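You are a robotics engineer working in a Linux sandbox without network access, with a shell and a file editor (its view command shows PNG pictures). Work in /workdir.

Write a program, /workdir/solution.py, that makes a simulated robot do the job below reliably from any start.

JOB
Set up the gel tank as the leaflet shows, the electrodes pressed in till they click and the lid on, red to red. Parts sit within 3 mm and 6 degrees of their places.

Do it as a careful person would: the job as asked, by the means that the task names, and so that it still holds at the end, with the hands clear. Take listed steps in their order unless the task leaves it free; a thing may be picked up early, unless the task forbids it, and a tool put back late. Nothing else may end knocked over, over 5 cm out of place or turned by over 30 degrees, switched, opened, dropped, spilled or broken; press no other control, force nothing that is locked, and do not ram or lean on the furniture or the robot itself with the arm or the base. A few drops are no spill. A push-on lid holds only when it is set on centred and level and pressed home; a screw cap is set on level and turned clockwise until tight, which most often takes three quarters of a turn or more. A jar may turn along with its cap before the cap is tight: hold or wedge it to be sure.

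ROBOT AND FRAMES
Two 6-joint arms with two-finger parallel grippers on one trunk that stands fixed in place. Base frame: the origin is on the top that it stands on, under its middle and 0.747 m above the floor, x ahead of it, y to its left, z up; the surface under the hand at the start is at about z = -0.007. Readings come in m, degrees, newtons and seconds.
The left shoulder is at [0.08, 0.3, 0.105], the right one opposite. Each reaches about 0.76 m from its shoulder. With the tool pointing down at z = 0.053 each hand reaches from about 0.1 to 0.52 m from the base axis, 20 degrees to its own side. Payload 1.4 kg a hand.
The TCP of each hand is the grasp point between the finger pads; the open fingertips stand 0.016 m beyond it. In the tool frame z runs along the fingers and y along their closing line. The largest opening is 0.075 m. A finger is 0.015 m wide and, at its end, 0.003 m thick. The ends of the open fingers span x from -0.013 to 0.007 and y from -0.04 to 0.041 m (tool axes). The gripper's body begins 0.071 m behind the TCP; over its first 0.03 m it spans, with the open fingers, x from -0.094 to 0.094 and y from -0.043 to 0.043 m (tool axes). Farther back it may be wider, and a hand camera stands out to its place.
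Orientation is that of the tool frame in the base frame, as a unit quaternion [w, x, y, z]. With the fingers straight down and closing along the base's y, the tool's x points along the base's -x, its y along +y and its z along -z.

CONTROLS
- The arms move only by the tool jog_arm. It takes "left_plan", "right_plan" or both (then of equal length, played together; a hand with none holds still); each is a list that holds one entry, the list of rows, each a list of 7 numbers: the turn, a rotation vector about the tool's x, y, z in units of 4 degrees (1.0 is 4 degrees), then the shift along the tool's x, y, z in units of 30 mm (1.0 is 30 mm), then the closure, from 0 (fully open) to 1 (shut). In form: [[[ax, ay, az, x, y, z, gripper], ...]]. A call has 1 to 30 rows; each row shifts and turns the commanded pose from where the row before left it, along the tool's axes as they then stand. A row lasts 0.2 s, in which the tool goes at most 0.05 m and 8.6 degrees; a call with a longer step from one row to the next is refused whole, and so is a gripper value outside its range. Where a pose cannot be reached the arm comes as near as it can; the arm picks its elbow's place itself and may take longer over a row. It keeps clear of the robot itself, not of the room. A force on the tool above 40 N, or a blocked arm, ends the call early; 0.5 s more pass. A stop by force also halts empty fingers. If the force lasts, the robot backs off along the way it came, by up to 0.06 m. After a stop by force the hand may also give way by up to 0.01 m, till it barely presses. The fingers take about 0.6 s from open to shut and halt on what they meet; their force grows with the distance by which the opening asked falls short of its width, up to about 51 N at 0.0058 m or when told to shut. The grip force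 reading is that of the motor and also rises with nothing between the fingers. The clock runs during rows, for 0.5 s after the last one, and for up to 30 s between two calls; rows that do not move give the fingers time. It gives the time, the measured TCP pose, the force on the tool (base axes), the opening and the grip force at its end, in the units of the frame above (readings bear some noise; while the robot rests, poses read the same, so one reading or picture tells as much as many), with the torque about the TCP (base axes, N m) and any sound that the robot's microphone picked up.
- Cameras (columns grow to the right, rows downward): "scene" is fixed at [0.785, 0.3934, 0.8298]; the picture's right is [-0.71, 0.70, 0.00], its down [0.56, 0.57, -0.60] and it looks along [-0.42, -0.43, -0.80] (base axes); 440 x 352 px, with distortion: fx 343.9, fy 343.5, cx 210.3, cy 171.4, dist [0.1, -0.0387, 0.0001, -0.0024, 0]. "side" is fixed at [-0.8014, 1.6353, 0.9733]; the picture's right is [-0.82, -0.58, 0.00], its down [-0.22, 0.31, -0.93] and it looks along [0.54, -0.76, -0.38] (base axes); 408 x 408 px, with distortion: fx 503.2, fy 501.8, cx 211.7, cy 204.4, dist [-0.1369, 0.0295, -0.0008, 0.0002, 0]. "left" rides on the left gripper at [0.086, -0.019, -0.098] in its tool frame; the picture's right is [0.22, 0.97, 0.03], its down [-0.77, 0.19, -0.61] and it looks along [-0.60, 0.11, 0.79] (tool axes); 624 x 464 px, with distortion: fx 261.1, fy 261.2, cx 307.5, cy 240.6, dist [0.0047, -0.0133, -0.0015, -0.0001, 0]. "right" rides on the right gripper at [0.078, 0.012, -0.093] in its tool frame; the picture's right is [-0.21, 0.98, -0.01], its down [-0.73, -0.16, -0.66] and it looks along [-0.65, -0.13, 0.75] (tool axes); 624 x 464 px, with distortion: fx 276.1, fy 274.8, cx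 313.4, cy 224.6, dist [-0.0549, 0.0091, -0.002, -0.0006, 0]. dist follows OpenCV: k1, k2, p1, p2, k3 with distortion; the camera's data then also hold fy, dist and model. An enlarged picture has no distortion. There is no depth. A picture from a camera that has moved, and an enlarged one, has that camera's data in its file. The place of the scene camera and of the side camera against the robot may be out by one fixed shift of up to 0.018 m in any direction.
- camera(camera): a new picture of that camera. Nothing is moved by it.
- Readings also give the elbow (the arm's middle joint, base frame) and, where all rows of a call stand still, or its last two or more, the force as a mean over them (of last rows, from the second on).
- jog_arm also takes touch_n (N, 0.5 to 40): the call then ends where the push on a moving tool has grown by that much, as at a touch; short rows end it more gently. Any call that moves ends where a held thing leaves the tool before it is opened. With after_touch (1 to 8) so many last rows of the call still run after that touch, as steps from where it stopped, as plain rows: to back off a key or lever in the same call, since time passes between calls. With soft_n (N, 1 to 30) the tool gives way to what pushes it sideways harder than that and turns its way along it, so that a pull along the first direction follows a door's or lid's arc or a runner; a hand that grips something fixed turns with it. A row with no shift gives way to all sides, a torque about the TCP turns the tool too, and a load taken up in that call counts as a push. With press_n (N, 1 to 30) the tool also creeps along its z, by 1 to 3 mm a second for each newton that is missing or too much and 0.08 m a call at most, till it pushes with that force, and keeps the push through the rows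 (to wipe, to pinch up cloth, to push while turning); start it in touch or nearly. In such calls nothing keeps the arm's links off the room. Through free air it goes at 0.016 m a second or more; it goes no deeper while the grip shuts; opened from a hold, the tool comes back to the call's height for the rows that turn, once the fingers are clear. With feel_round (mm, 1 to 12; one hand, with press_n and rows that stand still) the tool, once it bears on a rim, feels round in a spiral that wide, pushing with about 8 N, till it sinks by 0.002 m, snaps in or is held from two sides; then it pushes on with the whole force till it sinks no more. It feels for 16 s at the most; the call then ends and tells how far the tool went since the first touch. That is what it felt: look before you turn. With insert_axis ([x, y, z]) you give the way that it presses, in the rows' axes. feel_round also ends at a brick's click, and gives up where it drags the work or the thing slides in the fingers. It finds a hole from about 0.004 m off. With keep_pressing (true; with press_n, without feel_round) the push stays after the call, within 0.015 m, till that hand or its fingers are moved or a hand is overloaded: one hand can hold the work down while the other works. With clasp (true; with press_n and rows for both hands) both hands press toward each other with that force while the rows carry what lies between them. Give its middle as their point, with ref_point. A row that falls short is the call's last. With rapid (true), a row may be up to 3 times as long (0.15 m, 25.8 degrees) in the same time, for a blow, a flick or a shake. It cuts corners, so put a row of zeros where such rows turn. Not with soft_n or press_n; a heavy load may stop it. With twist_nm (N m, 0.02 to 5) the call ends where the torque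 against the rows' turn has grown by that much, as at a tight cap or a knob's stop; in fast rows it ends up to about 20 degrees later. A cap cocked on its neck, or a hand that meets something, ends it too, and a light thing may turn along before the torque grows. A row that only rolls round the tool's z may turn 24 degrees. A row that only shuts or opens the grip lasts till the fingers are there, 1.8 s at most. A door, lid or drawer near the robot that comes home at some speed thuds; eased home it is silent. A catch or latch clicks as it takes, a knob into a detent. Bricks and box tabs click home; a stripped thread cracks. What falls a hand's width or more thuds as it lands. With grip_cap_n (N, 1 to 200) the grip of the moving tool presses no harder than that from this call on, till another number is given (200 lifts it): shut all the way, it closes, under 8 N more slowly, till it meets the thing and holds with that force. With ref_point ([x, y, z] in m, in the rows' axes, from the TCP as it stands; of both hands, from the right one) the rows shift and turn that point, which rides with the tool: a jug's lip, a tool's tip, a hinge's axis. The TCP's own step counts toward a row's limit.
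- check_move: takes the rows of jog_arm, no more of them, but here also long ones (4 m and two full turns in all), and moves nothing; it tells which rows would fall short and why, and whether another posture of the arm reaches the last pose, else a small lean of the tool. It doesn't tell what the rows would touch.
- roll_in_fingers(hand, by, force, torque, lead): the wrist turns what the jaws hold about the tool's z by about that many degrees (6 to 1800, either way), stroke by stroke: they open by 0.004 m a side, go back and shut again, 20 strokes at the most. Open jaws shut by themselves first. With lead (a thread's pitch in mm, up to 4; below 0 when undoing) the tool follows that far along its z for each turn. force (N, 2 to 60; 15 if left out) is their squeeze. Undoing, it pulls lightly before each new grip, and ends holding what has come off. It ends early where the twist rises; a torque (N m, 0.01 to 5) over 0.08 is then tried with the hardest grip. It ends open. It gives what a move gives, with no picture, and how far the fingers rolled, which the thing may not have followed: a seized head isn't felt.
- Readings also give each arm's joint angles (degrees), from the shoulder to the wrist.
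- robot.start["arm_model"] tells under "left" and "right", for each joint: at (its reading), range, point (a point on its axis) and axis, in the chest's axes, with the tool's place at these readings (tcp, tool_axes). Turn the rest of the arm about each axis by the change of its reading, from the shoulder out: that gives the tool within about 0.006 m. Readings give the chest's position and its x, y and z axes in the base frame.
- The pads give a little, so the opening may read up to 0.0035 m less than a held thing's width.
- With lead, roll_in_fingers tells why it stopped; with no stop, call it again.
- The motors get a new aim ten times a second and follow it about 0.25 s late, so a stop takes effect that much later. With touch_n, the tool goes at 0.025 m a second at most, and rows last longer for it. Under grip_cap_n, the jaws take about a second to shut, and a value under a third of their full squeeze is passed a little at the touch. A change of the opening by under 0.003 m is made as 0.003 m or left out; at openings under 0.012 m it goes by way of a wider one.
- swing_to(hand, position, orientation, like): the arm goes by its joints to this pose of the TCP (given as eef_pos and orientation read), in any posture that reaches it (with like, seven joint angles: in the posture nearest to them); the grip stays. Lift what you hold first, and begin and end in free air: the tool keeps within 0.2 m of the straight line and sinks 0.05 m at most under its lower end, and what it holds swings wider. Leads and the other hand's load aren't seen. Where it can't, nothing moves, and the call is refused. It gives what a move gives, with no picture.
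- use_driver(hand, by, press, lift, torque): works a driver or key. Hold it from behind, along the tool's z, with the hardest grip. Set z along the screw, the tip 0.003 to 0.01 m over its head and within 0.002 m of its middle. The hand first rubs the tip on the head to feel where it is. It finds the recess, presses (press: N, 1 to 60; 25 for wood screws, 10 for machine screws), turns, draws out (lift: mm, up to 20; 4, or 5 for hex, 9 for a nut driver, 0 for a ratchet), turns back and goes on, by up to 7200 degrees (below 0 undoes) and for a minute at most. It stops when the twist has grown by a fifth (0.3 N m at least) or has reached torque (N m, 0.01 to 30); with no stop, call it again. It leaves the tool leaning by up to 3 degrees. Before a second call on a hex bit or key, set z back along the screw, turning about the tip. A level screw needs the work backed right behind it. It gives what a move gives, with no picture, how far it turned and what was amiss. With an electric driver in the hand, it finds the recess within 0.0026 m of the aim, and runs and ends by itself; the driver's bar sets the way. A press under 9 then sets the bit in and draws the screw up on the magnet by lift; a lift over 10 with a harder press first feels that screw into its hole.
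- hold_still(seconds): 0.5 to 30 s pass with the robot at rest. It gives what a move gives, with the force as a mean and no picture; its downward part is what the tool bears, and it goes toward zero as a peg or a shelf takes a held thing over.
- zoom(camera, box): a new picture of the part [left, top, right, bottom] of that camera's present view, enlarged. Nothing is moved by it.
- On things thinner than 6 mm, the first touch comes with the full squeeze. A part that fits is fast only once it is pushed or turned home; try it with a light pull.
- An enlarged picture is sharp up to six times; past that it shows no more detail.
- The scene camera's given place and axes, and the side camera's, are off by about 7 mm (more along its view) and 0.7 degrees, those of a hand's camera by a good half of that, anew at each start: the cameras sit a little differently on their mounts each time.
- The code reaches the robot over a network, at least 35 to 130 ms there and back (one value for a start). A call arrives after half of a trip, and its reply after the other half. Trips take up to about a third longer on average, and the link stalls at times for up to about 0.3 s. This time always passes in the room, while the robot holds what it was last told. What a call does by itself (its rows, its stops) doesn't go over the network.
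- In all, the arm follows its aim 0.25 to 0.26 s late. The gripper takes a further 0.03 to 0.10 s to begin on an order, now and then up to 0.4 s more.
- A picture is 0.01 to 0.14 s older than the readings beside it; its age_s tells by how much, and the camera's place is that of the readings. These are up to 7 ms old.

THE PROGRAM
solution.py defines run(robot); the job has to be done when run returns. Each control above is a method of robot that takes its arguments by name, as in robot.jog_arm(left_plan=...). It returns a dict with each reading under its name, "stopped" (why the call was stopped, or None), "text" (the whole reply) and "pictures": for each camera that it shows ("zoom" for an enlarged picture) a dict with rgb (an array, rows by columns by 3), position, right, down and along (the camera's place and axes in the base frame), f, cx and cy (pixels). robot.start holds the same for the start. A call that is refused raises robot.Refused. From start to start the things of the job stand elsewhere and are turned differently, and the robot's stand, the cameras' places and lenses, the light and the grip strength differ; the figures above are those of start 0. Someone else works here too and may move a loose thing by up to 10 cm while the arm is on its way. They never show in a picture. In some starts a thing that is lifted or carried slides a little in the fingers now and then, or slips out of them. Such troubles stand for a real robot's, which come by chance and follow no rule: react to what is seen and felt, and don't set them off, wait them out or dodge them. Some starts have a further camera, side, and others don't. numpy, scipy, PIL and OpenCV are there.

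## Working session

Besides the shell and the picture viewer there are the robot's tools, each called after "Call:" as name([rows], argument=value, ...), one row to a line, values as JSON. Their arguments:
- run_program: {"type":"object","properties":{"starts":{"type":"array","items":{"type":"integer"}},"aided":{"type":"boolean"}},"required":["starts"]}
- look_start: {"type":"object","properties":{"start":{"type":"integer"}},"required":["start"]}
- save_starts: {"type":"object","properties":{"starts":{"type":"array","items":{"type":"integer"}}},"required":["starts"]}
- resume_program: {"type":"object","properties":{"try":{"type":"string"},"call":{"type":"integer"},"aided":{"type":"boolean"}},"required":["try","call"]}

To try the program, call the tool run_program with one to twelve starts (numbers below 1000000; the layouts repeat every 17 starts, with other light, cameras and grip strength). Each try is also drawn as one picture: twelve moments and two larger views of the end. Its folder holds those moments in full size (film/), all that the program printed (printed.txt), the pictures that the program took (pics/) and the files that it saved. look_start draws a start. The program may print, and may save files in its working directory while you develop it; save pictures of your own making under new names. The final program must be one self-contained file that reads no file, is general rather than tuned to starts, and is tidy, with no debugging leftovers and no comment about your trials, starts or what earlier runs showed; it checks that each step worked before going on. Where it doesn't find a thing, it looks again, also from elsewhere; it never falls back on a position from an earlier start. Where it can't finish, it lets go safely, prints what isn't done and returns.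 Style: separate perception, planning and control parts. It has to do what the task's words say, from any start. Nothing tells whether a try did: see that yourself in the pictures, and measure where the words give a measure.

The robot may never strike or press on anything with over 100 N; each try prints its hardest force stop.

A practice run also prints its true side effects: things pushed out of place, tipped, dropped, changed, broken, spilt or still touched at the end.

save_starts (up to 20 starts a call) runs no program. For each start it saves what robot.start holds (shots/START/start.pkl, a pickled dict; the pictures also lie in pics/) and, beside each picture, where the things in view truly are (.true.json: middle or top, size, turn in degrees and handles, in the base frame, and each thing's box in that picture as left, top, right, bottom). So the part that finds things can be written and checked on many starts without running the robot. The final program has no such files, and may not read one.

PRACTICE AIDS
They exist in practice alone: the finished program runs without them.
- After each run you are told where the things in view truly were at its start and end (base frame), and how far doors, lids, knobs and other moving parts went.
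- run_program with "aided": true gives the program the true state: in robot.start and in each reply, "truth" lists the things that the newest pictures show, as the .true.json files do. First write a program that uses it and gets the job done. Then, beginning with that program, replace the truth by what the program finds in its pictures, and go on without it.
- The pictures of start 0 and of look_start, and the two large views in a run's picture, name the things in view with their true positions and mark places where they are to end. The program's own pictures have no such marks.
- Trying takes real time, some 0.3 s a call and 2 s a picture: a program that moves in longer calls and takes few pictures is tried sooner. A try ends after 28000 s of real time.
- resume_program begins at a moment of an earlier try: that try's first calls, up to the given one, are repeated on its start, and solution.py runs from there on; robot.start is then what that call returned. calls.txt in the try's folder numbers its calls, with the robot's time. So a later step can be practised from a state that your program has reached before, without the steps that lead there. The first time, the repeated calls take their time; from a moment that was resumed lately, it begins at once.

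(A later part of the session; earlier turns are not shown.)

```bash
cd /workdir && cat src/a_geometry.py src/b_kit.py
```

```text
"""Sets up the gel tank as its leaflet shows: electrodes, tray, gates, combs and lid.

Perception fits solid models of the kit to the hand cameras' pictures and keeps one belief about
where the parts are and how the arms' readings err. Planning picks an arm, a grip and a way for
each part. Control carries that out, looks at the result and tries again where it has to.

Poses are 4 x 4 matrices. Units are metres and radians, but the models are drawn in millimetres.
"""
import itertools
from dataclasses import dataclass, field
from functools import cached_property, lru_cache

import cv2
import numpy as np
from numpy.linalg import inv, norm
from scipy.linalg import block_diag
from scipy.spatial import ConvexHull, cKDTree
from scipy.spatial.transform import Rotation

# ==================================================================================================
# Geometry
# ==================================================================================================

MM = 1e-3
DEG = np.pi / 180
X, Y, Z = np.eye(3)
BOTH = (-1, 1)
SIDES = ("left", "right")


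def rot(vector):
    return cv2.Rodrigues(np.asarray(vector, float))[0]


def rotvec(rotation):
    return Rotation.from_matrix(rotation).as_rotvec()


def pose(rotation=np.eye(3), position=(0, 0, 0)):
    matrix = np.eye(4)
    matrix[:3, :3], matrix[:3, 3] = rotation, position
    return matrix


def shift(vector):
    return pose(position=vector)


def turn(vector):
    return pose(rot(vector))


def twist(step):
    """The pose made of a shift (first three numbers) and a rotation vector (last three)."""
    return pose(rot(step[3:]), step[:3])


def between(start, end):
    """The twist that leads from one pose to another, in the axes of the first."""
    step = inv(start) @ end
    return np.r_[step[:3, 3], rotvec(step[:3, :3])]


def apply(matrix, points):
    """Points moved by a pose, or by each of a stack of poses."""
    moved = np.atleast_2d(points) @ matrix[..., :3, :3].swapaxes(-1, -2) + matrix[..., None, :3, 3]
    return moved if np.ndim(points) > 1 else moved[..., 0, :]


def unit(vectors):
    return vectors / np.maximum(norm(vectors, axis=-1, keepdims=True), 1e-12)


def bearing(vectors):
    return np.arctan2(vectors[..., 1], vectors[..., 0])


def wrapped(angle):
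    return (angle + np.pi) % (2 * np.pi) - np.pi


def spread(millimetres, degrees):
    """The covariance of a twist from its standard deviations (one for all axes, or three)."""
    return np.diag(np.r_[np.ones(3) * millimetres * MM, np.ones(3) * degrees * DEG] ** 2)


class Chain:
    """An arm's kinematics: a turret, three joints that pitch, one that yaws and one that rolls."""

    JOINTS = [0, 1, 3, 4, 5, 6]

    def __init__(self, model, chest):
        self.at = np.radians(model["at"])[self.JOINTS]
        self.low, self.high = np.radians(model["range"])[self.JOINTS].T
        self.points = np.array(model["point"])[self.JOINTS] + chest
        self.axes = unit(np.array(model["axis"])[self.JOINTS])
        tool_axes = Rotation.from_matrix(np.transpose(model["tool_axes"])).as_matrix()
        self.home = pose(tool_axes, np.add(model["tcp"], chest))
        self.foot = self.points[0] * [1, 1, 0]
        self.wrist = self.points[5] + self.axes[5] * ((self.points[4] - self.points[5]) @ self.axes[5])
        self.wrist_in_tool = apply(inv(self.home), self.wrist)
        self.plane = np.cross(self.axes[1], Z) + 1j * Z

    def forward(self, joints):
        result = np.eye(4)
        for point, axis, angle in zip(self.points, self.axes, joints - self.at):
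            rotation = rot(axis * angle)
            result = result @ pose(rotation, point - rotation @ point)
        return result @ self.home

    def inverse(self, tool):
        """Joint angles for a pose. Places in the arm's own plane are written as complex numbers."""
        _, across, _, _, yaw_axis, roll_axis = self.axes
        wrist = apply(tool, self.wrist_in_tool) - self.foot
        turret = wrapped(bearing(wrist) - bearing(self.wrist - self.foot))
        rest = rot(-turret * Z) @ tool[:3, :3] @ self.home[:3, :3].T
        pointing = rest @ roll_axis
        yaw = np.arcsin(np.clip(across @ pointing, -1, 1)) - np.arcsin(across @ roll_axis)
        yaw *= np.sign(np.linalg.det([across, yaw_axis, roll_axis]))
        pitch = np.angle((roll_axis @ self.plane) / (pointing @ self.plane))
        upper, lower = np.diff(self.points[1:4], axis=0) @ self.plane
        end = (rot(-turret * Z) @ wrist + self.foot - self.points[1]) @ self.plane
        end -= np.exp(-1j * pitch) * ((self.wrist - self.points[3]) @ self.plane)
        cosine = (abs(end) ** 2 - abs(upper) ** 2 - abs(lower) ** 2) / (2 * abs(upper * lower))
        elbow = np.arccos(np.clip(cosine, -1, 1)) - np.angle(upper / lower)
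        shoulder = np.angle((upper + lower * np.exp(-1j * elbow)) / end)
        roll = rotvec((rot(pitch * across) @ rot(yaw * yaw_axis)).T @ rest) @ roll_axis
        joints = self.at + [turret * self.axes[0, 2], shoulder, elbow, pitch - shoulder - elbow, yaw, roll]
        return wrapped(joints)

    def margin(self, joints):
        """How far the joints are from their limits, and the elbow from being nearly straight."""
        upper, lower = np.diff(self.points[1:4], axis=0) @ self.plane
        bend = np.angle(upper / lower) + joints[2] - self.at[2]
        return min(*(joints - self.low), *(self.high - joints), (bend - 18 * DEG) / 2)


# ==================================================================================================
# Models of the kit and of the hand
# ==================================================================================================

# Red, green, blue and opacity.
PAINTS = {
    "ground": (.66, .66, .66, 1), "grey": (.58, .58, .59, 1), "white": (.88, .87, .85, 1),
    "dark": (.2, .2, .23, 1), "black": (.12, .12, .12, 1), "red": (.75, .15, .13, 1),
    "gold": (.65, .45, .1, 1), "cream": (.8, .8, .64, 1), "blue": (.13, .3, .72, 1),
    "green": (.15, .55, .28, 1), "orange": (.85, .45, .12, 1), "glass": (.55, .68, .75, .45),
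    "tinted": (.25, .42, .62, .75),
}
RGBA = np.array(list(PAINTS.values()))
TEETH = {"blue": 6, "green": 8, "orange": 12}


class Shape:
    """A union of painted convex solids, each given by its corners in millimetres."""

    SPACING = 2.5 * MM

    def __init__(self, solids):
        self.solids = [corners * MM for _, corners in solids]
        self.paint = np.array([list(PAINTS).index(paint) for paint, _ in solids])
        self.corners = np.concatenate(self.solids)
        self.low, self.high = self.corners.min(0), self.corners.max(0)
        self.planes = [self._planes(corners) for corners in self.solids]
        self.faces = np.concatenate(self.planes)
        self.first_face = np.cumsum([0] + [len(planes) for planes in self.planes[:-1]])

    @staticmethod
    def _planes(corners):
        planes = ConvexHull(corners).equations
        return planes[np.unique(planes.round(6) + 0., axis=0, return_index=True)[1]]

    def gaps(self, points):
        """Roughly how far each point is from each solid; below zero inside it."""
        heights = points @ self.faces[:, :3].T + self.faces[:, 3]
        return np.maximum.reduceat(heights, self.first_face, axis=1)

    def paint_at(self, points):
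        inside = self.gaps(points) < 0
        return np.where(inside.any(1), self.paint[inside.argmax(1)], -1)

    def hits(self, eye, rays):
        """At which multiple of each ray it enters each solid; infinite where it misses."""
        depth = -(self.faces[:, :3] @ eye + self.faces[:, 3]).astype(np.float32)
        slope = (self.faces[:, :3] @ rays.T).astype(np.float32)
        slope[slope == 0] = 1e-12
        crossing = depth[:, None] / slope
        enter = np.maximum.reduceat(np.where(slope < 0, crossing, 0), self.first_face)
        leave = np.minimum.reduceat(np.where(slope > 0, crossing, np.inf), self.first_face)
        return np.where(enter < leave, enter, np.inf).T

    @cached_property
    def edges(self):
        """Each edge's two ends, the normals of its two faces and its paint."""
        found = []
        for corners, planes, paint in zip(self.solids, self.planes, self.paint):
            lies_on = abs(corners @ planes[:, :3].T + planes[:, 3]) < 1e-6
            for a, b in itertools.combinations(range(len(planes)), 2):
                ends = corners[lies_on[:, a] & lies_on[:, b]]
                if len(ends) == 2 and norm(ends[1] - ends[0]) > 1.5 * MM:
                    found.append((*ends, planes[a, :3], planes[b, :3], paint))
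        return found

    @cached_property
    def samples(self):
        """Short pieces of the edges that can show: not buried, not on a flat seam, not doubled."""
        rows = []
        for start, end, first, second, paint in self.edges:
            length = norm(end - start)
            count = int(np.ceil(length / self.SPACING / max(1, length / .025) ** .5))
            rows += [(start + (end - start) * (i + .5) / count, (end - start) / length,
                      first, second, Z, length / count, first @ second > .8, paint)
                     for i in range(count)]
        vectors = [(name, float, 3) for name in ("point", "tangent", "first", "second", "outward")]
        pieces = np.rec.array(rows, vectors + [("length", float), ("smooth", bool), ("paint", int)])
        ways = (pieces.first + pieces.second, pieces.first - pieces.second, pieces.second - pieces.first)
        around = np.array([self.paint_at(pieces.point + .04 * MM * way) for way in ways])
        clear, same = (around < 0) | (RGBA[around, 3] < 1), around == pieces.paint
        pieces.outward = unit((np.array(ways) * clear[..., None]).sum(0))
        keep = clear.any(0) & (pieces.smooth | same[0] | (same[1] == same[2]))
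        for a, b in sorted(cKDTree(pieces.point).query_pairs(.15 * MM)):
            if keep[a] and keep[b]:
                keep[a if clear[1:, b].all() else b] = False
        return pieces[keep]


def block(x, y, z):
    """A box's corners; each extent is a pair, or a half width about zero."""
    spans = [(-span, span) if np.isscalar(span) else span for span in (x, y, z)]
    return np.array(list(itertools.product(*spans)), float)


def drum(x, radius, heights):
    angles = np.linspace(0, 2 * np.pi, 14, endpoint=False)
    return np.array([[x + radius * np.cos(a), radius * np.sin(a), z] for z in heights for a in angles])


def mirrored(solids, *axes):
    """The solids together with their mirror images along the given axes."""
    for axis in axes:
        solids = solids + [(paint, corners * (1 - 2 * axis)) for paint, corners in solids]
    return solids


def tank_solids():
    ribs = [("white", block((x - 1.6, x + 1.6), (37.8, 42.3), (z, 49.6)))
            for x, z in ((52.5, 25.6), (62.8, 25.6), (84.5, 13.4), (99, 13.4))]
    return [
        ("black", block(116, 55.8, (0, 2.3))), ("grey", block(116, 55.8, (2.3, 10))),
        ("white", block(106.8, 48.4, (10, 13.4))), ("dark", block(64.3, 42.3, (13.4, 25.6))),
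        ("red", block((66.5, 99.8), 37.3, (13.4, 13.5))),
        ("black", block((-99.8, -66.5), 37.3, (13.4, 13.5))),
        *mirrored([("glass", block(106.8, (42.3, 48.4), (13.4, 50))),
                   ("glass", block(110.8, (48.4, 52.4), (39.3, 43.8)))], Y),
        *mirrored([("glass", block((100.6, 106.8), 42.3, (13.4, 50))),
                   ("glass", block((106.8, 110.8), 48.4, (39.3, 43.8)))], X),
        *mirrored(ribs, X, Y),
    ]


def tray_solids():
    return [
        ("cream", block(50, 37.2, (2.8, 4.4))),
        *[("red", block((x - 3, x + 3), 36, (4.4, 4.5))) for x in (-30, 0, 30)],
        *mirrored([("cream", block(50, (37.2, 41.3), (2.8, 14.4)))], Y),
        *mirrored([("cream", block((2.5, 27.5), (37.2, 41.3), (14.4, 22.7))),
                   ("cream", block((32.5, 50), (37.2, 41.3), (14.4, 22.7))),
                   ("cream", block((7.3, 22.7), (37.7, 40.9), (22.7, 43.7)))], X, Y),
    ]


def electrode_solids(paint):
    return [
        (paint, block(4.9, 41.5, (2.3, 8.3))), (paint, block(4.9, 41.5, (26.6, 34))),
        *mirrored([(paint, block(4.9, (32.1, 41.5), (8.3, 26.6)))], Y),
        (paint, block(4.9, 12.5, (34, 57.4))), ("gold", drum(0, 1.9, (57.4, 71))),
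    ]


def gate_solids():
    return [("grey", block(3, 41.5, (2.1, 28))), ("grey", block(3, 17.7, (28, 45.4))),
            *mirrored([("black", block((3, 3.1), 36.1, (2.3, 5.4)))], X)]


def comb_solids(paint):
    pitch = 68 / TEETH[paint]
    teeth = [(paint, block(.8, (y + .17 * pitch, y + .83 * pitch), (0, 9)))
             for y in np.arange(TEETH[paint]) * pitch - 34]
    return [(paint, block(2, 41, (9, 24))), (paint, block(2, 17.6, (24, 39.7))), *teeth]


def lid_solids():
    return [("tinted", block(110, 52, (0, 35.2))), ("white", block(24.6, 6.9, (35.2, 54.2))),
            ("red", drum(91, 9.1, (35.2, 48.5))), ("black", drum(-91, 9.1, (35.2, 48.5)))]


@lru_cache(None)
def finger_shape(opening, scale=1):
    """Both fingers in the tool's axes, opening millimetres apart, measured in the kit's scale."""
    tip, neck, root = (block(x, (opening / 2, opening / 2 + thickness), (z,)) / scale
                       for x, thickness, z in (((-7.3, 5.5), 2.7, 14.5), ((-27.6, 7.1), 7, -15.2),
                                               ((-55.2, 9.1), 21.7, -55)))
    return Shape(mirrored([("black", np.r_[tip, neck]), ("black", np.r_[neck, root])], Y))


PALM = Shape([("black", block((-94, 10), 65, (-110, -57)))])


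@dataclass
class Tab:
    """A place to grip: the middle of its top, the axis to close along, and sizes in millimetres."""

    top: tuple
    closing: np.ndarray
    thickness: float
    depth: float
    slides: tuple = (0,)


@dataclass(eq=False)
class Thing:
    """A piece of the kit. Its origin is the middle of its underside; the tank's red end is at +x."""

    name: str
    shape: Shape
    marks: dict
    tabs: list = field(default_factory=list)
    reversible: bool = True
    least_quality: float = .27
    holder: object = None
    sightings: int = 0


def make_kit():
    """The things by name. Their marks are points that have to show in a certain colour."""
    plate = block((0,), (-30, -15, 0, 15, 30), (14, 21))
    frame = np.r_[block((0,), (-36, -18, 0, 18, 36), (30,)), block((0,), 6, (42, 52))]
    things = [
        Thing("tank", Shape(tank_solids()), {"red": block((72, 82, 92), (-25, 0, 25), (13.5,))},
              reversible=False, least_quality=.3),
        Thing("tray", Shape(tray_solids()),
              {"red": block((-30, 0, 30), (-24, -8, 8, 24), (4.5,)),
               "cream": block((-42, -15, 15, 42), (-20, 0, 20), (4.5,))},
              [Tab((x, y, 43.7), Y, 3.6, 15) for x in (-15, 15) for y in (-39.3, 39.3)]),
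        Thing("lid", Shape(lid_solids()),
              {"tinted": block((-65, -45, 45, 65), 30, (35,)), "red": drum(91, 6, (44,))},
              [Tab((0, 0, 54.2), Y, 14, 15), Tab((0, 0, 54.2), X, 50, 15)], reversible=False),
    ]
    things += [Thing(f"{paint} electrode", Shape(electrode_solids(paint)), {paint: frame},
                     [Tab((0, 0, 57.4), X, 10, 20)], least_quality=.38) for paint in ("red", "black")]
    things += [Thing(f"{paint} comb", Shape(comb_solids(paint)), {paint: plate},
                     [Tab((0, 0, 39.7), X, 4, 14, (0, -8, 8))]) for paint in TEETH]
    things += [Thing(f"{which} gate", Shape(gate_solids()), {"grey": plate},
                     [Tab((0, 0, 45.7), X, 6, 16, (0, -8, 8))], least_quality=.34)
               for which in ("first", "second")]
    return {thing.name: thing for thing in things}
```

```bash
cd /workdir && cat src/c_vision.py
```

```text
# ==================================================================================================
# Perception: models in a single picture
# ==================================================================================================

# Turns red, green and blue into brightness and two colour differences.
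OPPONENT = np.array([[.4, .4, .4], [.71, -.71, 0], [-.41, -.41, .82]], np.float32)

# Hue with its tolerance (degrees), least and most saturation, most brightness against the table.
COLOURS = {
    "red": (0, 22, .25, 1, 9), "orange": (31, 17, .3, 1, 9), "green": (125, 40, .25, 1, 9),
    "blue": (222, 28, .28, 1, 9), "tinted": (208, 25, .12, .6, 9), "cream": (0, 180, 0, .3, 9),
    "grey": (0, 180, 0, .16, 9), "black": (0, 180, 0, .5, .6),
}


class Picture:
    """A camera's picture with its lens. Points are given in the camera's axes."""

    DIRECTIONS = 12

    def __init__(self, data, white=None):
        self.rgb = np.ascontiguousarray(data["rgb"])
        self.size = np.array(self.rgb.shape[1::-1])
        self.focal = np.array([data["f"], data.get("fy", data["f"])], float)
        self.centre = np.array([data["cx"], data["cy"]], float)
        self.distortion = np.array(data.get("dist", np.zeros(5)), float)
        axes = np.transpose([data["right"], data["down"], data["along"]])
        self.place = pose(Rotation.from_matrix(axes).as_matrix(), data["position"])
        self.white = self._table_colour() if white is None else white

    def _table_colour(self):
        pixels = self.rgb[::4, ::4].reshape(-1, 3) + 1.
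        level = pixels.mean(1)
        lit = pixels[(level >= np.median(level) * .8) & (pixels.max(1) < 250)]
        lit = lit if len(lit) > 100 else pixels
        return np.median(lit / lit.mean(1, keepdims=True), axis=0) * np.percentile(level, 70)

    def project(self, points):
        x, y = np.moveaxis(np.clip(points[..., :2] / np.maximum(points[..., 2:], 1e-4), -9, 9), -1, 0)
        k1, k2, p1, p2 = self.distortion[:4]
        square = np.minimum(x * x + y * y, 3)
        gain = 1 + square * (k1 + k2 * square)
        bent = [x * gain + 2 * p1 * x * y + p2 * (square + 2 * x * x),
                y * gain + 2 * p2 * x * y + p1 * (square + 2 * y * y)]
        return np.stack(bent, -1) * self.focal + self.centre

    def rays(self, pixels):
        rays = np.ones((*pixels.shape[:-1], 3))
        rays[..., :2] = (pixels - self.centre) / self.focal
        for _ in range(12):
            rays[..., :2] += .7 * (pixels - self.project(rays)) / self.focal
        return rays

    def holds(self, pixels, border=3):
        return ((pixels > border) & (pixels < self.size - 1 - border)).all(-1)

    def index(self, pixels):
        column, row = np.moveaxis(np.clip(np.rint(pixels), 0, self.size - 1).astype(int), -1, 0)
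        return row, column

    @cached_property
    def smooth(self):
        return cv2.GaussianBlur(self.rgb.astype(np.float32), (0, 0), .6)

    @cached_property
    def opponent(self):
        return self.smooth @ OPPONENT.T

    @cached_property
    def hsv(self):
        return cv2.cvtColor((self.smooth / self.white + .05).astype(np.float32), cv2.COLOR_RGB2HSV)

    def is_coloured(self, colour, pixels=None):
        """Which of the pixels, or of all pixels, have this colour."""
        middle, tolerance, least, most, brightest = COLOURS[colour]
        hsv = self.hsv if pixels is None else self.hsv[self.index(pixels)]
        hue, saturation, value = np.moveaxis(hsv, -1, 0)
        return ((abs((hue - middle + 180) % 360 - 180) <= tolerance) & (saturation >= least)
                & (saturation <= most) & (value <= brightest))

    @cached_property
    def segments(self):
        """The ends of the straight lines in the picture."""
        darkest = (self.smooth * (self.white.min() / self.white)).min(2).astype(np.uint8)
        found = cv2.createLineSegmentDetector(cv2.LSD_REFINE_STD, 1., .6, 1.2).detect(darkest)[0]
        ends = np.zeros((0, 2, 2)) if found is None else found.reshape(-1, 2, 2).astype(float)
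        return ends[norm(ends[:, 1] - ends[:, 0], axis=1) > 5]

    def direction_bin(self, vectors):
        return np.rint(bearing(vectors) / np.pi * self.DIRECTIONS).astype(int) % self.DIRECTIONS

    @cached_property
    def line_nearness(self):
        """For each direction a map that is 1 on lines running that way and fades off them."""
        angles = bearing(self.segments[:, 1] - self.segments[:, 0])
        maps = []
        for direction in np.arange(self.DIRECTIONS) * np.pi / self.DIRECTIONS:
            canvas = np.ones(self.rgb.shape[:2], np.uint8)
            lines = self.segments[abs(np.sin(angles - direction)) < .3]
            cv2.polylines(canvas, list(np.rint(lines).astype(np.int32)), False, 0)
            maps.append(1 / (1 + (np.minimum(cv2.distanceTransform(canvas, cv2.DIST_L2, 3), 99) / 2) ** 3))
        return np.array(maps)


def cast(scene, rays):
    """Where rays from the camera enter the solids of a scene (shapes with poses), and their paints."""
    depths = [shape.hits(-place[:3, 3] @ place[:3, :3], rays @ place[:3, :3]) for shape, place in scene]
    return np.concatenate(depths, 1), np.concatenate([shape.paint for shape, _ in scene])


def transparency(scene, points):
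    """How much of each point's light gets through the scene to the camera."""
    depth, paint = cast(scene, points)
    return np.where(depth < 1, 1 - RGBA[paint, 3], 1).prod(1)


def shade(scene, rays):
    """The plain colours that the scene shows along rays, and how far off its nearest surface is."""
    depth, paint = cast(scene, rays)
    distance = np.minimum(depth.min(1) * norm(rays, axis=1), 1)
    colour, light, each = np.zeros((len(rays), 3)), np.ones((len(rays), 1)), np.arange(len(rays))
    for _ in range(4):
        nearest = depth.argmin(1)
        layer = RGBA[np.where(np.isfinite(depth[each, nearest]), paint[nearest], 0)]
        depth[each, nearest] = np.inf
        colour += light * layer[:, 3:] * layer[:, :3]
        light = light * (1 - layer[:, 3:])
    return colour, distance


class Outline:
    """The pieces of a shape's edges that should show in a picture, and the edges found near them."""

    MOST_PIECES = 700

    def __init__(self, picture, shape, place, others):
        self.picture, scene, pieces = picture, [(shape, place), *others], shape.samples
        to_eye = inv(place)[:3, 3] - pieces.point
        first, second = ((normal * to_eye).sum(1) > 0 for normal in (pieces.first, pieces.second))
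        chosen = np.flatnonzero(np.where(pieces.smooth, first ^ second, first | second)
                                & picture.holds(picture.project(apply(place, pieces.point))))
        chosen = chosen[np.linspace(0, len(chosen) - 1, min(len(chosen), self.MOST_PIECES)).astype(int)]
        light = transparency(scene, apply(place, (pieces.point + .2 * MM * pieces.outward)[chosen]))
        chosen, light = chosen[light > .4], light[light > .4]
        self.pieces = pieces = pieces[chosen]
        points = apply(place, pieces.point)
        aside = unit(np.cross(points, pieces.tangent @ place[:3, :3].T)) * points[:, 2:] / picture.focal[0]
        (left, left_depth), (right, right_depth) = shade(scene, points + aside), shade(scene, points - aside)
        self.contrast = (left - right) @ OPPONENT.T
        self.move_to(place)
        opacity = RGBA[pieces.paint, 3]
        least = (.35 + .4 * ((abs(left_depth - right_depth) > 12 * MM) & (opacity > .5))) * light
        plainness = np.clip(norm(self.contrast, axis=1) / .35, least, 1)
        self.weight = plainness * np.minimum(self.lengths / 5, 1) * opacity
        # Shade and glare can undo a moderate difference in brightness, but hardly one in colour.
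        self.contrast[:, 0] -= np.clip(self.contrast[:, 0], -.35, .35)

    def move_to(self, place):
        """Projects the pieces; slope tells how a twist of the shape shifts each across itself."""
        points, step = apply(place, self.pieces.point), 1e-5
        self.pixels = self.picture.project(points)
        gradient = np.stack([self.picture.project(points + step * axis) - self.pixels
                             for axis in place[:3, :3].T], -1) / step
        along = np.einsum("nij,nj->ni", gradient, self.pieces.tangent)
        self.lengths, self.along = norm(along, axis=1) * self.pieces.length, unit(along)
        self.across = self.along[:, ::-1] * [-1, 1]
        linear = np.einsum("ni,nij->nj", self.across, gradient)
        self.slope = np.c_[linear, np.cross(self.pieces.point, linear)]

    def search(self, reach):
        """Finds the strongest edges of fitting contrast within reach pixels of each piece."""
        steps = np.arange(-reach - 2, reach + 3)
        grid = (self.pixels[:, None, None] + self.across[:, None, None] * steps[:, None]
                + self.along[:, None, None] * np.array([-1.5, 0, 1.5])[:, None, None])
        values = cv2.remap(self.picture.opponent, grid.reshape(len(grid), -1, 2).astype(np.float32), None,
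                           cv2.INTER_LINEAR, borderMode=cv2.BORDER_REPLICATE).reshape(len(grid), 3, -1, 3)
        profile = values.mean(1)
        rise = (profile[:, 2:] - profile[:, :-2]) / 2
        power = (rise ** 2).sum(-1)
        squareness = power / (power + (((values[:, 2] - values[:, 0])[:, 1:-1] / 3) ** 2).sum(-1) + 1e-6)
        expected = norm(self.contrast, axis=1, keepdims=True)
        agreeing = np.maximum(np.einsum("ndc,nc->nd", rise, unit(self.contrast)), 0)
        response = np.where(expected > .17, agreeing, np.sqrt(power))
        before, at, after = response[:, :-2], response[:, 1:-1], response[:, 2:]
        peak = (at > before) & (at >= after)
        offset = steps[2:-2] + peak * (before - after) / np.minimum(2 * (before - 2 * at + after), -1e-6)
        faint = 1.5 + .012 * profile[:, 2:-2, 0] + 2 * expected
        strength = peak * at ** 2 / (at ** 2 + faint ** 2) * squareness[:, 1:-1] ** 3
        best = np.argsort(-strength, axis=1)[:, :reach // 2 + 2]
        self.strength, self.offset = (np.take_along_axis(v, best, 1).astype(np.float32)
                                      for v in (strength, offset))
        self.reach = reach

    def matcher(self, blur):
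        """A function from the pieces' shifts to their support and to the edges that give it."""
        shifts = np.arange(-self.reach - 3 * blur, self.reach + 3 * blur, blur / 3, dtype=np.float32)
        pull = self.strength[:, None] * np.exp(-.5 * ((shifts[:, None] - self.offset[:, None]) / blur) ** 2)
        support, target = pull.max(2), np.take_along_axis(self.offset, pull.argmax(2), 1)
        each = np.arange(len(support))

        def match(moved):
            column = np.clip(np.rint((moved - shifts[0]) * 3 / blur).astype(int), 0, len(shifts) - 1)
            return support[each, column], target[each, column]
        return match


@dataclass
class Fit:
    """A shape's pose in a camera's axes, the twist by which the edges alone would correct it, how
    firmly they fix it, the share of the outline that was found, and how much outline there was."""

    place: np.ndarray
    pull: np.ndarray
    information: np.ndarray
    quality: float
    extent: float


def best_twist(outline, twists, offset, stiffness):
    """Climbs from many twists towards the edges, held back by a prior, and keeps the best."""
    weight = outline.weight * min(1, 60 / outline.weight.sum())
    squares = (outline.slope[:, :, None] * outline.slope[:, None]).reshape(-1, 36)

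    def ranked(candidates, match):
        strain = np.einsum("ki,ij,kj->k", candidates + offset, stiffness, candidates + offset)
        return candidates[np.argsort(strain / 4 - match(candidates @ outline.slope.T)[0] @ weight)]

    for blur, count in ((max(1.5, outline.reach / 6), 40), (max(1.1, outline.reach / 14), 15), (.8, 5)):
        match = outline.matcher(blur)
        twists = ranked(twists, match)[:count]
        for _ in range(4):
            support, target = match(twists @ outline.slope.T)
            trust = support * weight * 2 / blur ** 2
            wanted = (trust * target) @ outline.slope - stiffness @ offset
            twists = np.linalg.solve((trust @ squares).reshape(-1, 6, 6) + stiffness, wanted[..., None])[..., 0]
    return ranked(twists, match)[0], match


def fit_shape(picture, shape, guess, doubt, others):
    """Fits a shape to the picture's edges near a guess with covariance doubt; None if out of sight."""
    place, outline, reach = guess, None, 0
    random = np.random.default_rng(0)
    for widening, count in ((1.5, 1200), (.15, 300), (.02, 100)):
        if outline is None or reach > 8:
            outline = Outline(picture, shape, place, others)
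            if outline.weight.sum() < 5:
                return None
        outline.move_to(place)
        swing = np.sqrt(np.einsum("ni,ij,nj->n", outline.slope, doubt, outline.slope))
        reach = max(3, reach // 3) if reach else int(np.clip(2.5 * np.percentile(swing, 80) + 2, 4, 40))
        outline.search(reach)
        twists = random.multivariate_normal(np.zeros(6), doubt * widening, min(count, reach ** 3 // 8))
        twists[0] = 0
        step, match = best_twist(outline, twists, between(guess, place), inv(doubt))
        place = place @ twist(step)
    support, target = match(outline.slope @ step)
    extent = outline.weight.sum()
    trust = 3 * support * outline.weight * min(1, 60 / extent)
    information = outline.slope.T @ (outline.slope * trust[:, None]) + inv(spread(50, 30))
    pull = np.linalg.solve(information, outline.slope.T @ (trust * (target - outline.slope @ step)))
    ways = outline.across.T * outline.weight
    weakest_way = np.linalg.eigvals(inv(ways @ outline.across + np.eye(2)) @ (ways * support) @ outline.across)
    quality = (support @ outline.weight / extent + weakest_way.real.min()) / 2
    return Fit(place, pull, information, quality, extent)


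def colour_match(picture, thing, places):
    """For each pose the share of the thing's marks that have their colour, in the worst colour."""
    shares = []
    for colour, points in thing.marks.items():
        pixels = picture.project(apply(places, points * MM))
        shares.append((picture.is_coloured(colour, pixels) & picture.holds(pixels)).mean(-1))
    return np.min(shares, axis=0)


def poses_on_lines(picture, shape, camera, resting):
    """All poses, shifted and turned on the table from resting, that put a level edge on a line."""
    rays = picture.rays(picture.segments) @ camera[:3, :3].T
    rays = rays[(unit(rays)[..., 2] < -.5).all(1)]
    edges = apply(resting, np.array([edge[:2] for edge in shape.edges]))
    runs = edges[:, 1] - edges[:, 0]
    lengths = norm(runs, axis=1)
    angles, origins = [], []
    for k in np.flatnonzero((abs(runs[:, 2]) < 1e-6) & (lengths > .28 * lengths.max())):
        ends = camera[:3, 3] + rays * (edges[k, 0, 2] - camera[2, 3]) / rays[..., 2:]
        ends = ends[abs(norm(ends[:, 1] - ends[:, 0], axis=1) / lengths[k] - .85) < .35]
        seen = np.r_[ends, ends[:, ::-1]] @ [1, 1j, 0]
        own = edges[k] @ [1, 1j, 0]
        angle = np.angle((seen[:, 1] - seen[:, 0]) / (own[1] - own[0]))
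        for mix in ([1, 0], [.5, .5], [0, 1]):
            angles.append(angle)
            origins.append(seen @ mix - np.exp(1j * angle) * (own @ mix))
    angles, origins = np.concatenate(angles), np.concatenate(origins)
    moves = np.tile(np.eye(4), (len(angles), 1, 1))
    moves[:, 0, 0] = moves[:, 1, 1] = np.cos(angles)
    moves[:, 1, 0], moves[:, 0, 1] = np.sin(angles), -np.sin(angles)
    moves[:, 0, 3], moves[:, 1, 3] = origins.real, origins.imag
    return moves @ resting


def line_match(picture, shape, places):
    """For each pose roughly the share of the shape's outline that lies on lines of the picture."""
    pieces = shape.samples[np.linspace(0, len(shape.samples) - 1, 150).astype(int)]
    to_eye = inv(places)[:, None, :3, 3] - pieces.point
    first, second = ((normal * to_eye).sum(-1) > 0 for normal in (pieces.first, pieces.second))
    pixels = picture.project(apply(places, pieces.point))
    runs = picture.project(apply(places, pieces.point + pieces.tangent * pieces.length[:, None])) - pixels
    weight = norm(runs, axis=-1) * ((first ^ second) + .4 * (first & second & ~pieces.smooth))
    near = picture.line_nearness[(picture.direction_bin(runs), *picture.index(pixels))]
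    return (near * weight * picture.holds(pixels)).sum(1) / (weight.sum(1) + 1e-9)


def likely_places(picture, thing, places, count):
    """The few distinct poses among many in which the thing best matches colours and lines."""
    colours = colour_match(picture, thing, places)
    places, colours = places[colours > .2], colours[colours > .2]
    scores = line_match(picture, thing.shape, places) * np.minimum(colours + .4, 1)
    chosen = []
    while len(chosen) < count and len(places) and scores.max() > .22:
        best = places[scores.argmax()]
        chosen.append(best)
        apart = norm(places[:, :3, 3] - best[:3, 3], axis=1) > 6 * MM
        apart |= abs(places[:, :3, 1] @ best[:3, 1]) < np.cos(8 * DEG)
        places, scores = places[apart], scores[apart]
    return chosen
```

```bash
cd /workdir && cat src/d_world.py
```

```text
# ==================================================================================================
# Perception: one belief about the things and the arms
# ==================================================================================================

class Belief:
    """A joint Gaussian over named vectors and poses, kept by an extended Kalman filter."""

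    def __init__(self):
        self.mean, self.slots, self.covariance = {}, {}, np.zeros((0, 0))

    def __getitem__(self, key):
        return self.mean[key]

    @staticmethod
    def _plus(value, step):
        return value @ twist(step) if value.ndim == 2 else value + step

    @staticmethod
    def _minus(value, base):
        return between(base, value) if value.ndim == 2 else value - base

    def _linearise(self, function, keys):
        """The value of a function that reads these entries, and its derivative."""
        value, step = function(), 1e-6
        slope = np.zeros((len(self._minus(value, value)), len(self.covariance)))
        for key in keys:
            mean = self.mean[key]
            for slot, nudge in zip(self.slots[key], np.eye(len(self.slots[key])) * step):
                self.mean[key] = self._plus(mean, nudge)
                slope[:, slot] = self._minus(function(), value) / step
            self.mean[key] = mean
        return value, slope

    def deviation(self, key):
        return np.sqrt(np.diag(self.covariance)[self.slots[key]])

    def predict(self, function, keys):
        value, slope = self._linearise(function, keys)
        return value, slope @ self.covariance @ slope.T

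    def assign(self, key, function, keys, noise):
        """Makes an entry, new or old, a function of other entries plus noise."""
        if key not in self.slots:
            self.slots[key] = len(self.covariance) + np.arange(len(noise))
            self.covariance = block_diag(self.covariance, noise)
        value, slope = self._linearise(function, keys)
        change = np.eye(len(self.covariance))
        change[self.slots[key]] = slope
        self.mean[key], self.covariance = value, change @ self.covariance @ change.T
        self.loosen(key, noise)

    def put(self, key, value, noise):
        self.assign(key, lambda: np.array(value, float), [], noise)

    def loosen(self, key, noise):
        self.covariance[np.ix_(self.slots[key], self.slots[key])] += noise

    def observe(self, error, keys, noise, gate=np.inf):
        """Takes in that error() is zero but for noise, unless that is over gate sigmas off."""
        before, step = dict(self.mean), np.zeros(len(self.covariance))
        for _ in range(2):
            value, slope = self._linearise(error, keys)
            surprise = slope @ step - value
            weighting = inv(slope @ self.covariance @ slope.T + noise)
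            gain = self.covariance @ slope.T @ weighting
            step = gain @ surprise
            self.mean = {key: self._plus(mean, step[self.slots[key]]) for key, mean in before.items()}
        if surprise @ weighting @ surprise > gate ** 2:
            self.mean = before
            return False
        kept = np.eye(len(step)) - gain @ slope
        self.covariance = kept @ self.covariance @ kept.T + gain @ noise @ gain.T
        return True


def tool_reading(reply, side):
    w, x, y, z = reply[f"{side}_orientation"]
    return pose(Rotation.from_quat([x, y, z, w]).as_matrix(), reply[f"{side}_eef_pos"])


class Hand:
    """Where a hand and its camera truly are, given the readings and what is known of their errors:
    an offset in each joint, a fixed shift, the camera's seat, and play that changes with each move."""

    PLAY = spread(.6, .2)
    REST = np.radians([0, 25, 74, 81, 90, 0])

    def __init__(self, side, start, belief):
        self.side, self.belief = side, belief
        self.chain = Chain(start["arm_model"][side], np.array(start["chest position"]))
        self.keys = [(side, name) for name in ("offsets", "shift", "play", "mount")]
        self.offsets, self.shift, self.play, self.mount = self.keys
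        self.joints = self.chain.inverse(tool_reading(start, side))
        self.opening = start[f"{side}_width"]
        picture = Picture(start["pictures"][side])
        self.read_mount = inv(tool_reading(start, side)) @ picture.place
        belief.put(self.offsets, np.zeros(6), np.diag(np.radians([.5, .4, .6, 3.5, 2.5, 2.5]) ** 2))
        belief.assign(self.shift, self._levelling_shift, [self.offsets], np.eye(3) * (2.5 * MM) ** 2)
        belief.put(self.play, np.zeros(6), self.PLAY)
        belief.put(self.mount, self.read_mount, spread(4.5, .3))
        self._find_fingers(picture)

    def _levelling_shift(self):
        """Readings put the fingertips about right in the rest posture, whatever the offsets."""
        off = self.chain.forward(self.REST + self.belief[self.offsets])
        return (self.chain.forward(self.REST) - off)[:3, 3]

    def _find_fingers(self, picture):
        def fingers():
            return inv(self.belief[self.mount])
        for _ in range(2):
            guess, doubt = self.belief.predict(fingers, [self.mount])
            fit = fit_shape(picture, self.fingers(), guess, doubt + spread(.5, 0), [])
            if fit:
                self.belief.observe(lambda: between(fit.place, fingers()) - fit.pull, [self.mount],
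                                    inv(fit.information) + spread(.3, .2))

    def fingers(self, scale=1):
        return finger_shape(round(self.opening / MM), round(scale, 2))

    def take_reading(self, reply):
        joints = self.chain.inverse(tool_reading(reply, self.side))
        kept = np.exp(-norm(joints - self.joints) / (40 * DEG) - .01)
        self.belief.assign(self.play, lambda: self.belief[self.play] * kept, [self.play],
                           self.PLAY * (1 - kept ** 2))
        self.joints, self.opening = joints, reply[f"{self.side}_width"]

    def tool(self, joints=None):
        """The true pose of the tool, now or at other joint readings."""
        joints = (self.joints if joints is None else joints) + self.belief[self.offsets]
        return shift(self.belief[self.shift]) @ self.chain.forward(joints) @ twist(self.belief[self.play])

    def camera(self):
        return self.tool() @ self.belief[self.mount]

    def joints_for(self, tool):
        """The joint readings at which the tool truly has this pose."""
        plain = shift(-self.belief[self.shift]) @ tool @ inv(twist(self.belief[self.play]))
        return self.chain.inverse(plain) - self.belief[self.offsets]

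    def margin(self, tool):
        """How far inside the arm's limits a pose is; below zero if it is out of reach."""
        joints = self.joints_for(tool)
        offsets, doubt = self.belief[self.offsets], 2 * self.belief.deviation(self.offsets)
        return min(self.chain.margin(joints + off) for off in (0, offsets - doubt, offsets + doubt))


class World:
    """Where the things are. A thing's pose is kept against its holder: a hand, the tank or nothing."""

    def __init__(self, start):
        self.belief = Belief()
        self.belief.put("scale", [.97], np.eye(1) * .04 ** 2)
        self.belief.put("table", [0.], np.eye(1) * (7 * MM) ** 2)
        self.hands = {side: Hand(side, start, self.belief) for side in SIDES}
        self.things = make_kit()
        self.tank = self.things["tank"]

    @property
    def scale(self):
        return self.belief["scale"][0]

    @property
    def table(self):
        return self.belief["table"][0]

    def known(self):
        return [thing for thing in self.things.values() if thing.sightings]

    def keys(self, thing):
        """The belief's entries that a thing's pose depends on."""
        if isinstance(thing.holder, Hand):
            return [thing, *thing.holder.keys]
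        return [thing, *(self.keys(thing.holder) if thing.holder else [])]

    def frame(self, holder):
        if isinstance(holder, Hand):
            return holder.tool()
        return self.place(holder) if holder else np.eye(4)

    def place(self, thing):
        return self.frame(thing.holder) @ self.belief[thing]

    def corners(self, thing, place=None):
        return apply(self.place(thing) if place is None else place, thing.shape.corners * self.scale)

    def hand_over(self, thing, holder, noise):
        """Lets a thing ride with another holder from where it is now."""
        former, keys = thing.holder, self.keys(thing)
        thing.holder = holder
        self.belief.assign(thing, lambda: inv(self.frame(holder)) @ self.frame(former) @ self.belief[thing],
                           {*keys, *self.keys(thing)}, noise)

    def forget(self, thing):
        thing.holder, thing.sightings = None, 0

    def seen_from(self, hand, thing):
        """Where the thing's model has to be, in the camera's axes, to look like the thing."""
        place = inv(hand.camera()) @ self.place(thing)
        return pose(place[:3, :3], place[:3, 3] / self.scale)

    def expect(self, hand, thing):
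        return self.belief.predict(lambda: self.seen_from(hand, thing),
                                   {"scale", *hand.keys, *self.keys(thing)})

    def box(self, hand, picture, thing):
        """The top left and bottom right corner of the thing in a picture."""
        pixels = picture.project(apply(self.seen_from(hand, thing), thing.shape.corners))
        return np.array([pixels.min(0), pixels.max(0)])

    def screens(self, hand, picture, thing):
        """The shapes that may hide a thing or lie behind it."""
        tool = inv(self.belief[hand.mount])
        tool[:3, 3] /= self.scale
        low, high = self.box(hand, picture, thing)
        boxes = [(other, self.box(hand, picture, other)) for other in self.known() if other is not thing]
        return [(hand.fingers(self.scale), tool), (PALM, tool)] + [
            (other.shape, self.seen_from(hand, other))
            for other, box in boxes if (box[0] < high).all() and (box[1] > low).all()]

    def exposure(self, hand, picture, thing):
        """The share of a thing that should show in a picture."""
        points = apply(self.seen_from(hand, thing), thing.shape.samples.point[::5])
        light = transparency(self.screens(hand, picture, thing), points)
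        return np.mean(picture.holds(picture.project(points)) & (light > .4))

    def take_in(self, hand, thing, fit, gate=6):
        noise = inv(fit.information) * 2 + spread(.15, .12)
        return self.belief.observe(lambda: between(fit.place, self.seen_from(hand, thing)) - fit.pull,
                                   {"scale", *hand.keys, *self.keys(thing)}, noise, gate)

    def convincing(self, thing, fit):
        return fit is not None and fit.quality > thing.least_quality + 3 / fit.extent

    def track(self, hand, picture, thing):
        """Looks for a thing about where it should be, and tells whether it is there."""
        if self.exposure(hand, picture, thing) < .2:
            return False
        guess, doubt = self.expect(hand, thing)
        fit = fit_shape(picture, thing.shape, guess, doubt + spread(.3, .2), self.screens(hand, picture, thing))
        if not (self.convincing(thing, fit) and self.take_in(hand, thing, fit)):
            return False
        thing.sightings += 1
        return True

    def suppose(self, thing, place):
        """Starts the belief about a thing anew: it rests on the table somewhere near this pose."""
        loose = spread((50, 50, .3), (.15, .15, 20)) if thing is self.tank else spread((50, 50, 4), (2, 2, 20))
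        axes = block_diag(place[:3, :3], place[:3, :3])
        level = self.table
        thing.holder = None
        self.belief.assign(thing, lambda: shift((self.table - level) * Z) @ place, ["table"],
                           axes.T @ loose @ axes)

    def is_vacant(self, thing, places):
        """For each pose on the table, whether the thing would stand clear of all others there."""
        shape = thing.shape
        middle = (shape.low + shape.high) / 2 * [1, 1, .8]
        probes = apply(places, (middle + np.outer(np.linspace(-.8, .8, 9), shape.high * Y)) * self.scale)
        vacant = np.ones(len(places), bool)
        for other in self.known():
            if other is not thing:
                inside = apply(inv(self.place(other)), probes) / self.scale
                vacant &= ~((inside > other.shape.low - 2 * MM)
                            & (inside < other.shape.high + 2 * MM)).all(-1).any(-1)
        return vacant

    def detect(self, hand, picture, thing):
        """Looks for a thing anywhere on the table in this picture, and tells whether it was found."""
        self.forget(thing)
        camera = hand.camera()
        camera[:3, 3] /= self.scale
        places = poses_on_lines(picture, thing.shape, camera, shift(self.table / self.scale * Z))
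        true_places = places.copy()
        true_places[:, :3, 3] *= self.scale
        fits = []
        for guess in likely_places(picture, thing, inv(camera) @ places[self.is_vacant(thing, true_places)], 5):
            place = camera @ guess
            place[:3, 3] *= self.scale
            self.suppose(thing, place)
            ray = unit(guess[:3, 3] @ guess[:3, :3])
            aim = block_diag((np.eye(3) - np.outer(ray, ray)) / (4 * MM) ** 2, np.eye(3) / (4 * DEG) ** 2)
            doubt = inv(inv(self.expect(hand, thing)[1]) + aim)
            fit = fit_shape(picture, thing.shape, guess, doubt, self.screens(hand, picture, thing))
            if self.convincing(thing, fit) and self.exposure(hand, picture, thing) > .6 \
                    and colour_match(picture, thing, fit.place) > .35:
                fits.append((fit, place))
        if fits:
            fit, place = max(fits, key=lambda entry: entry[0].quality - 3 / entry[0].extent)
            self.suppose(thing, place)
            thing.sightings = int(self.take_in(hand, thing, fit, gate=4.5))
        return bool(thing.sightings)
```

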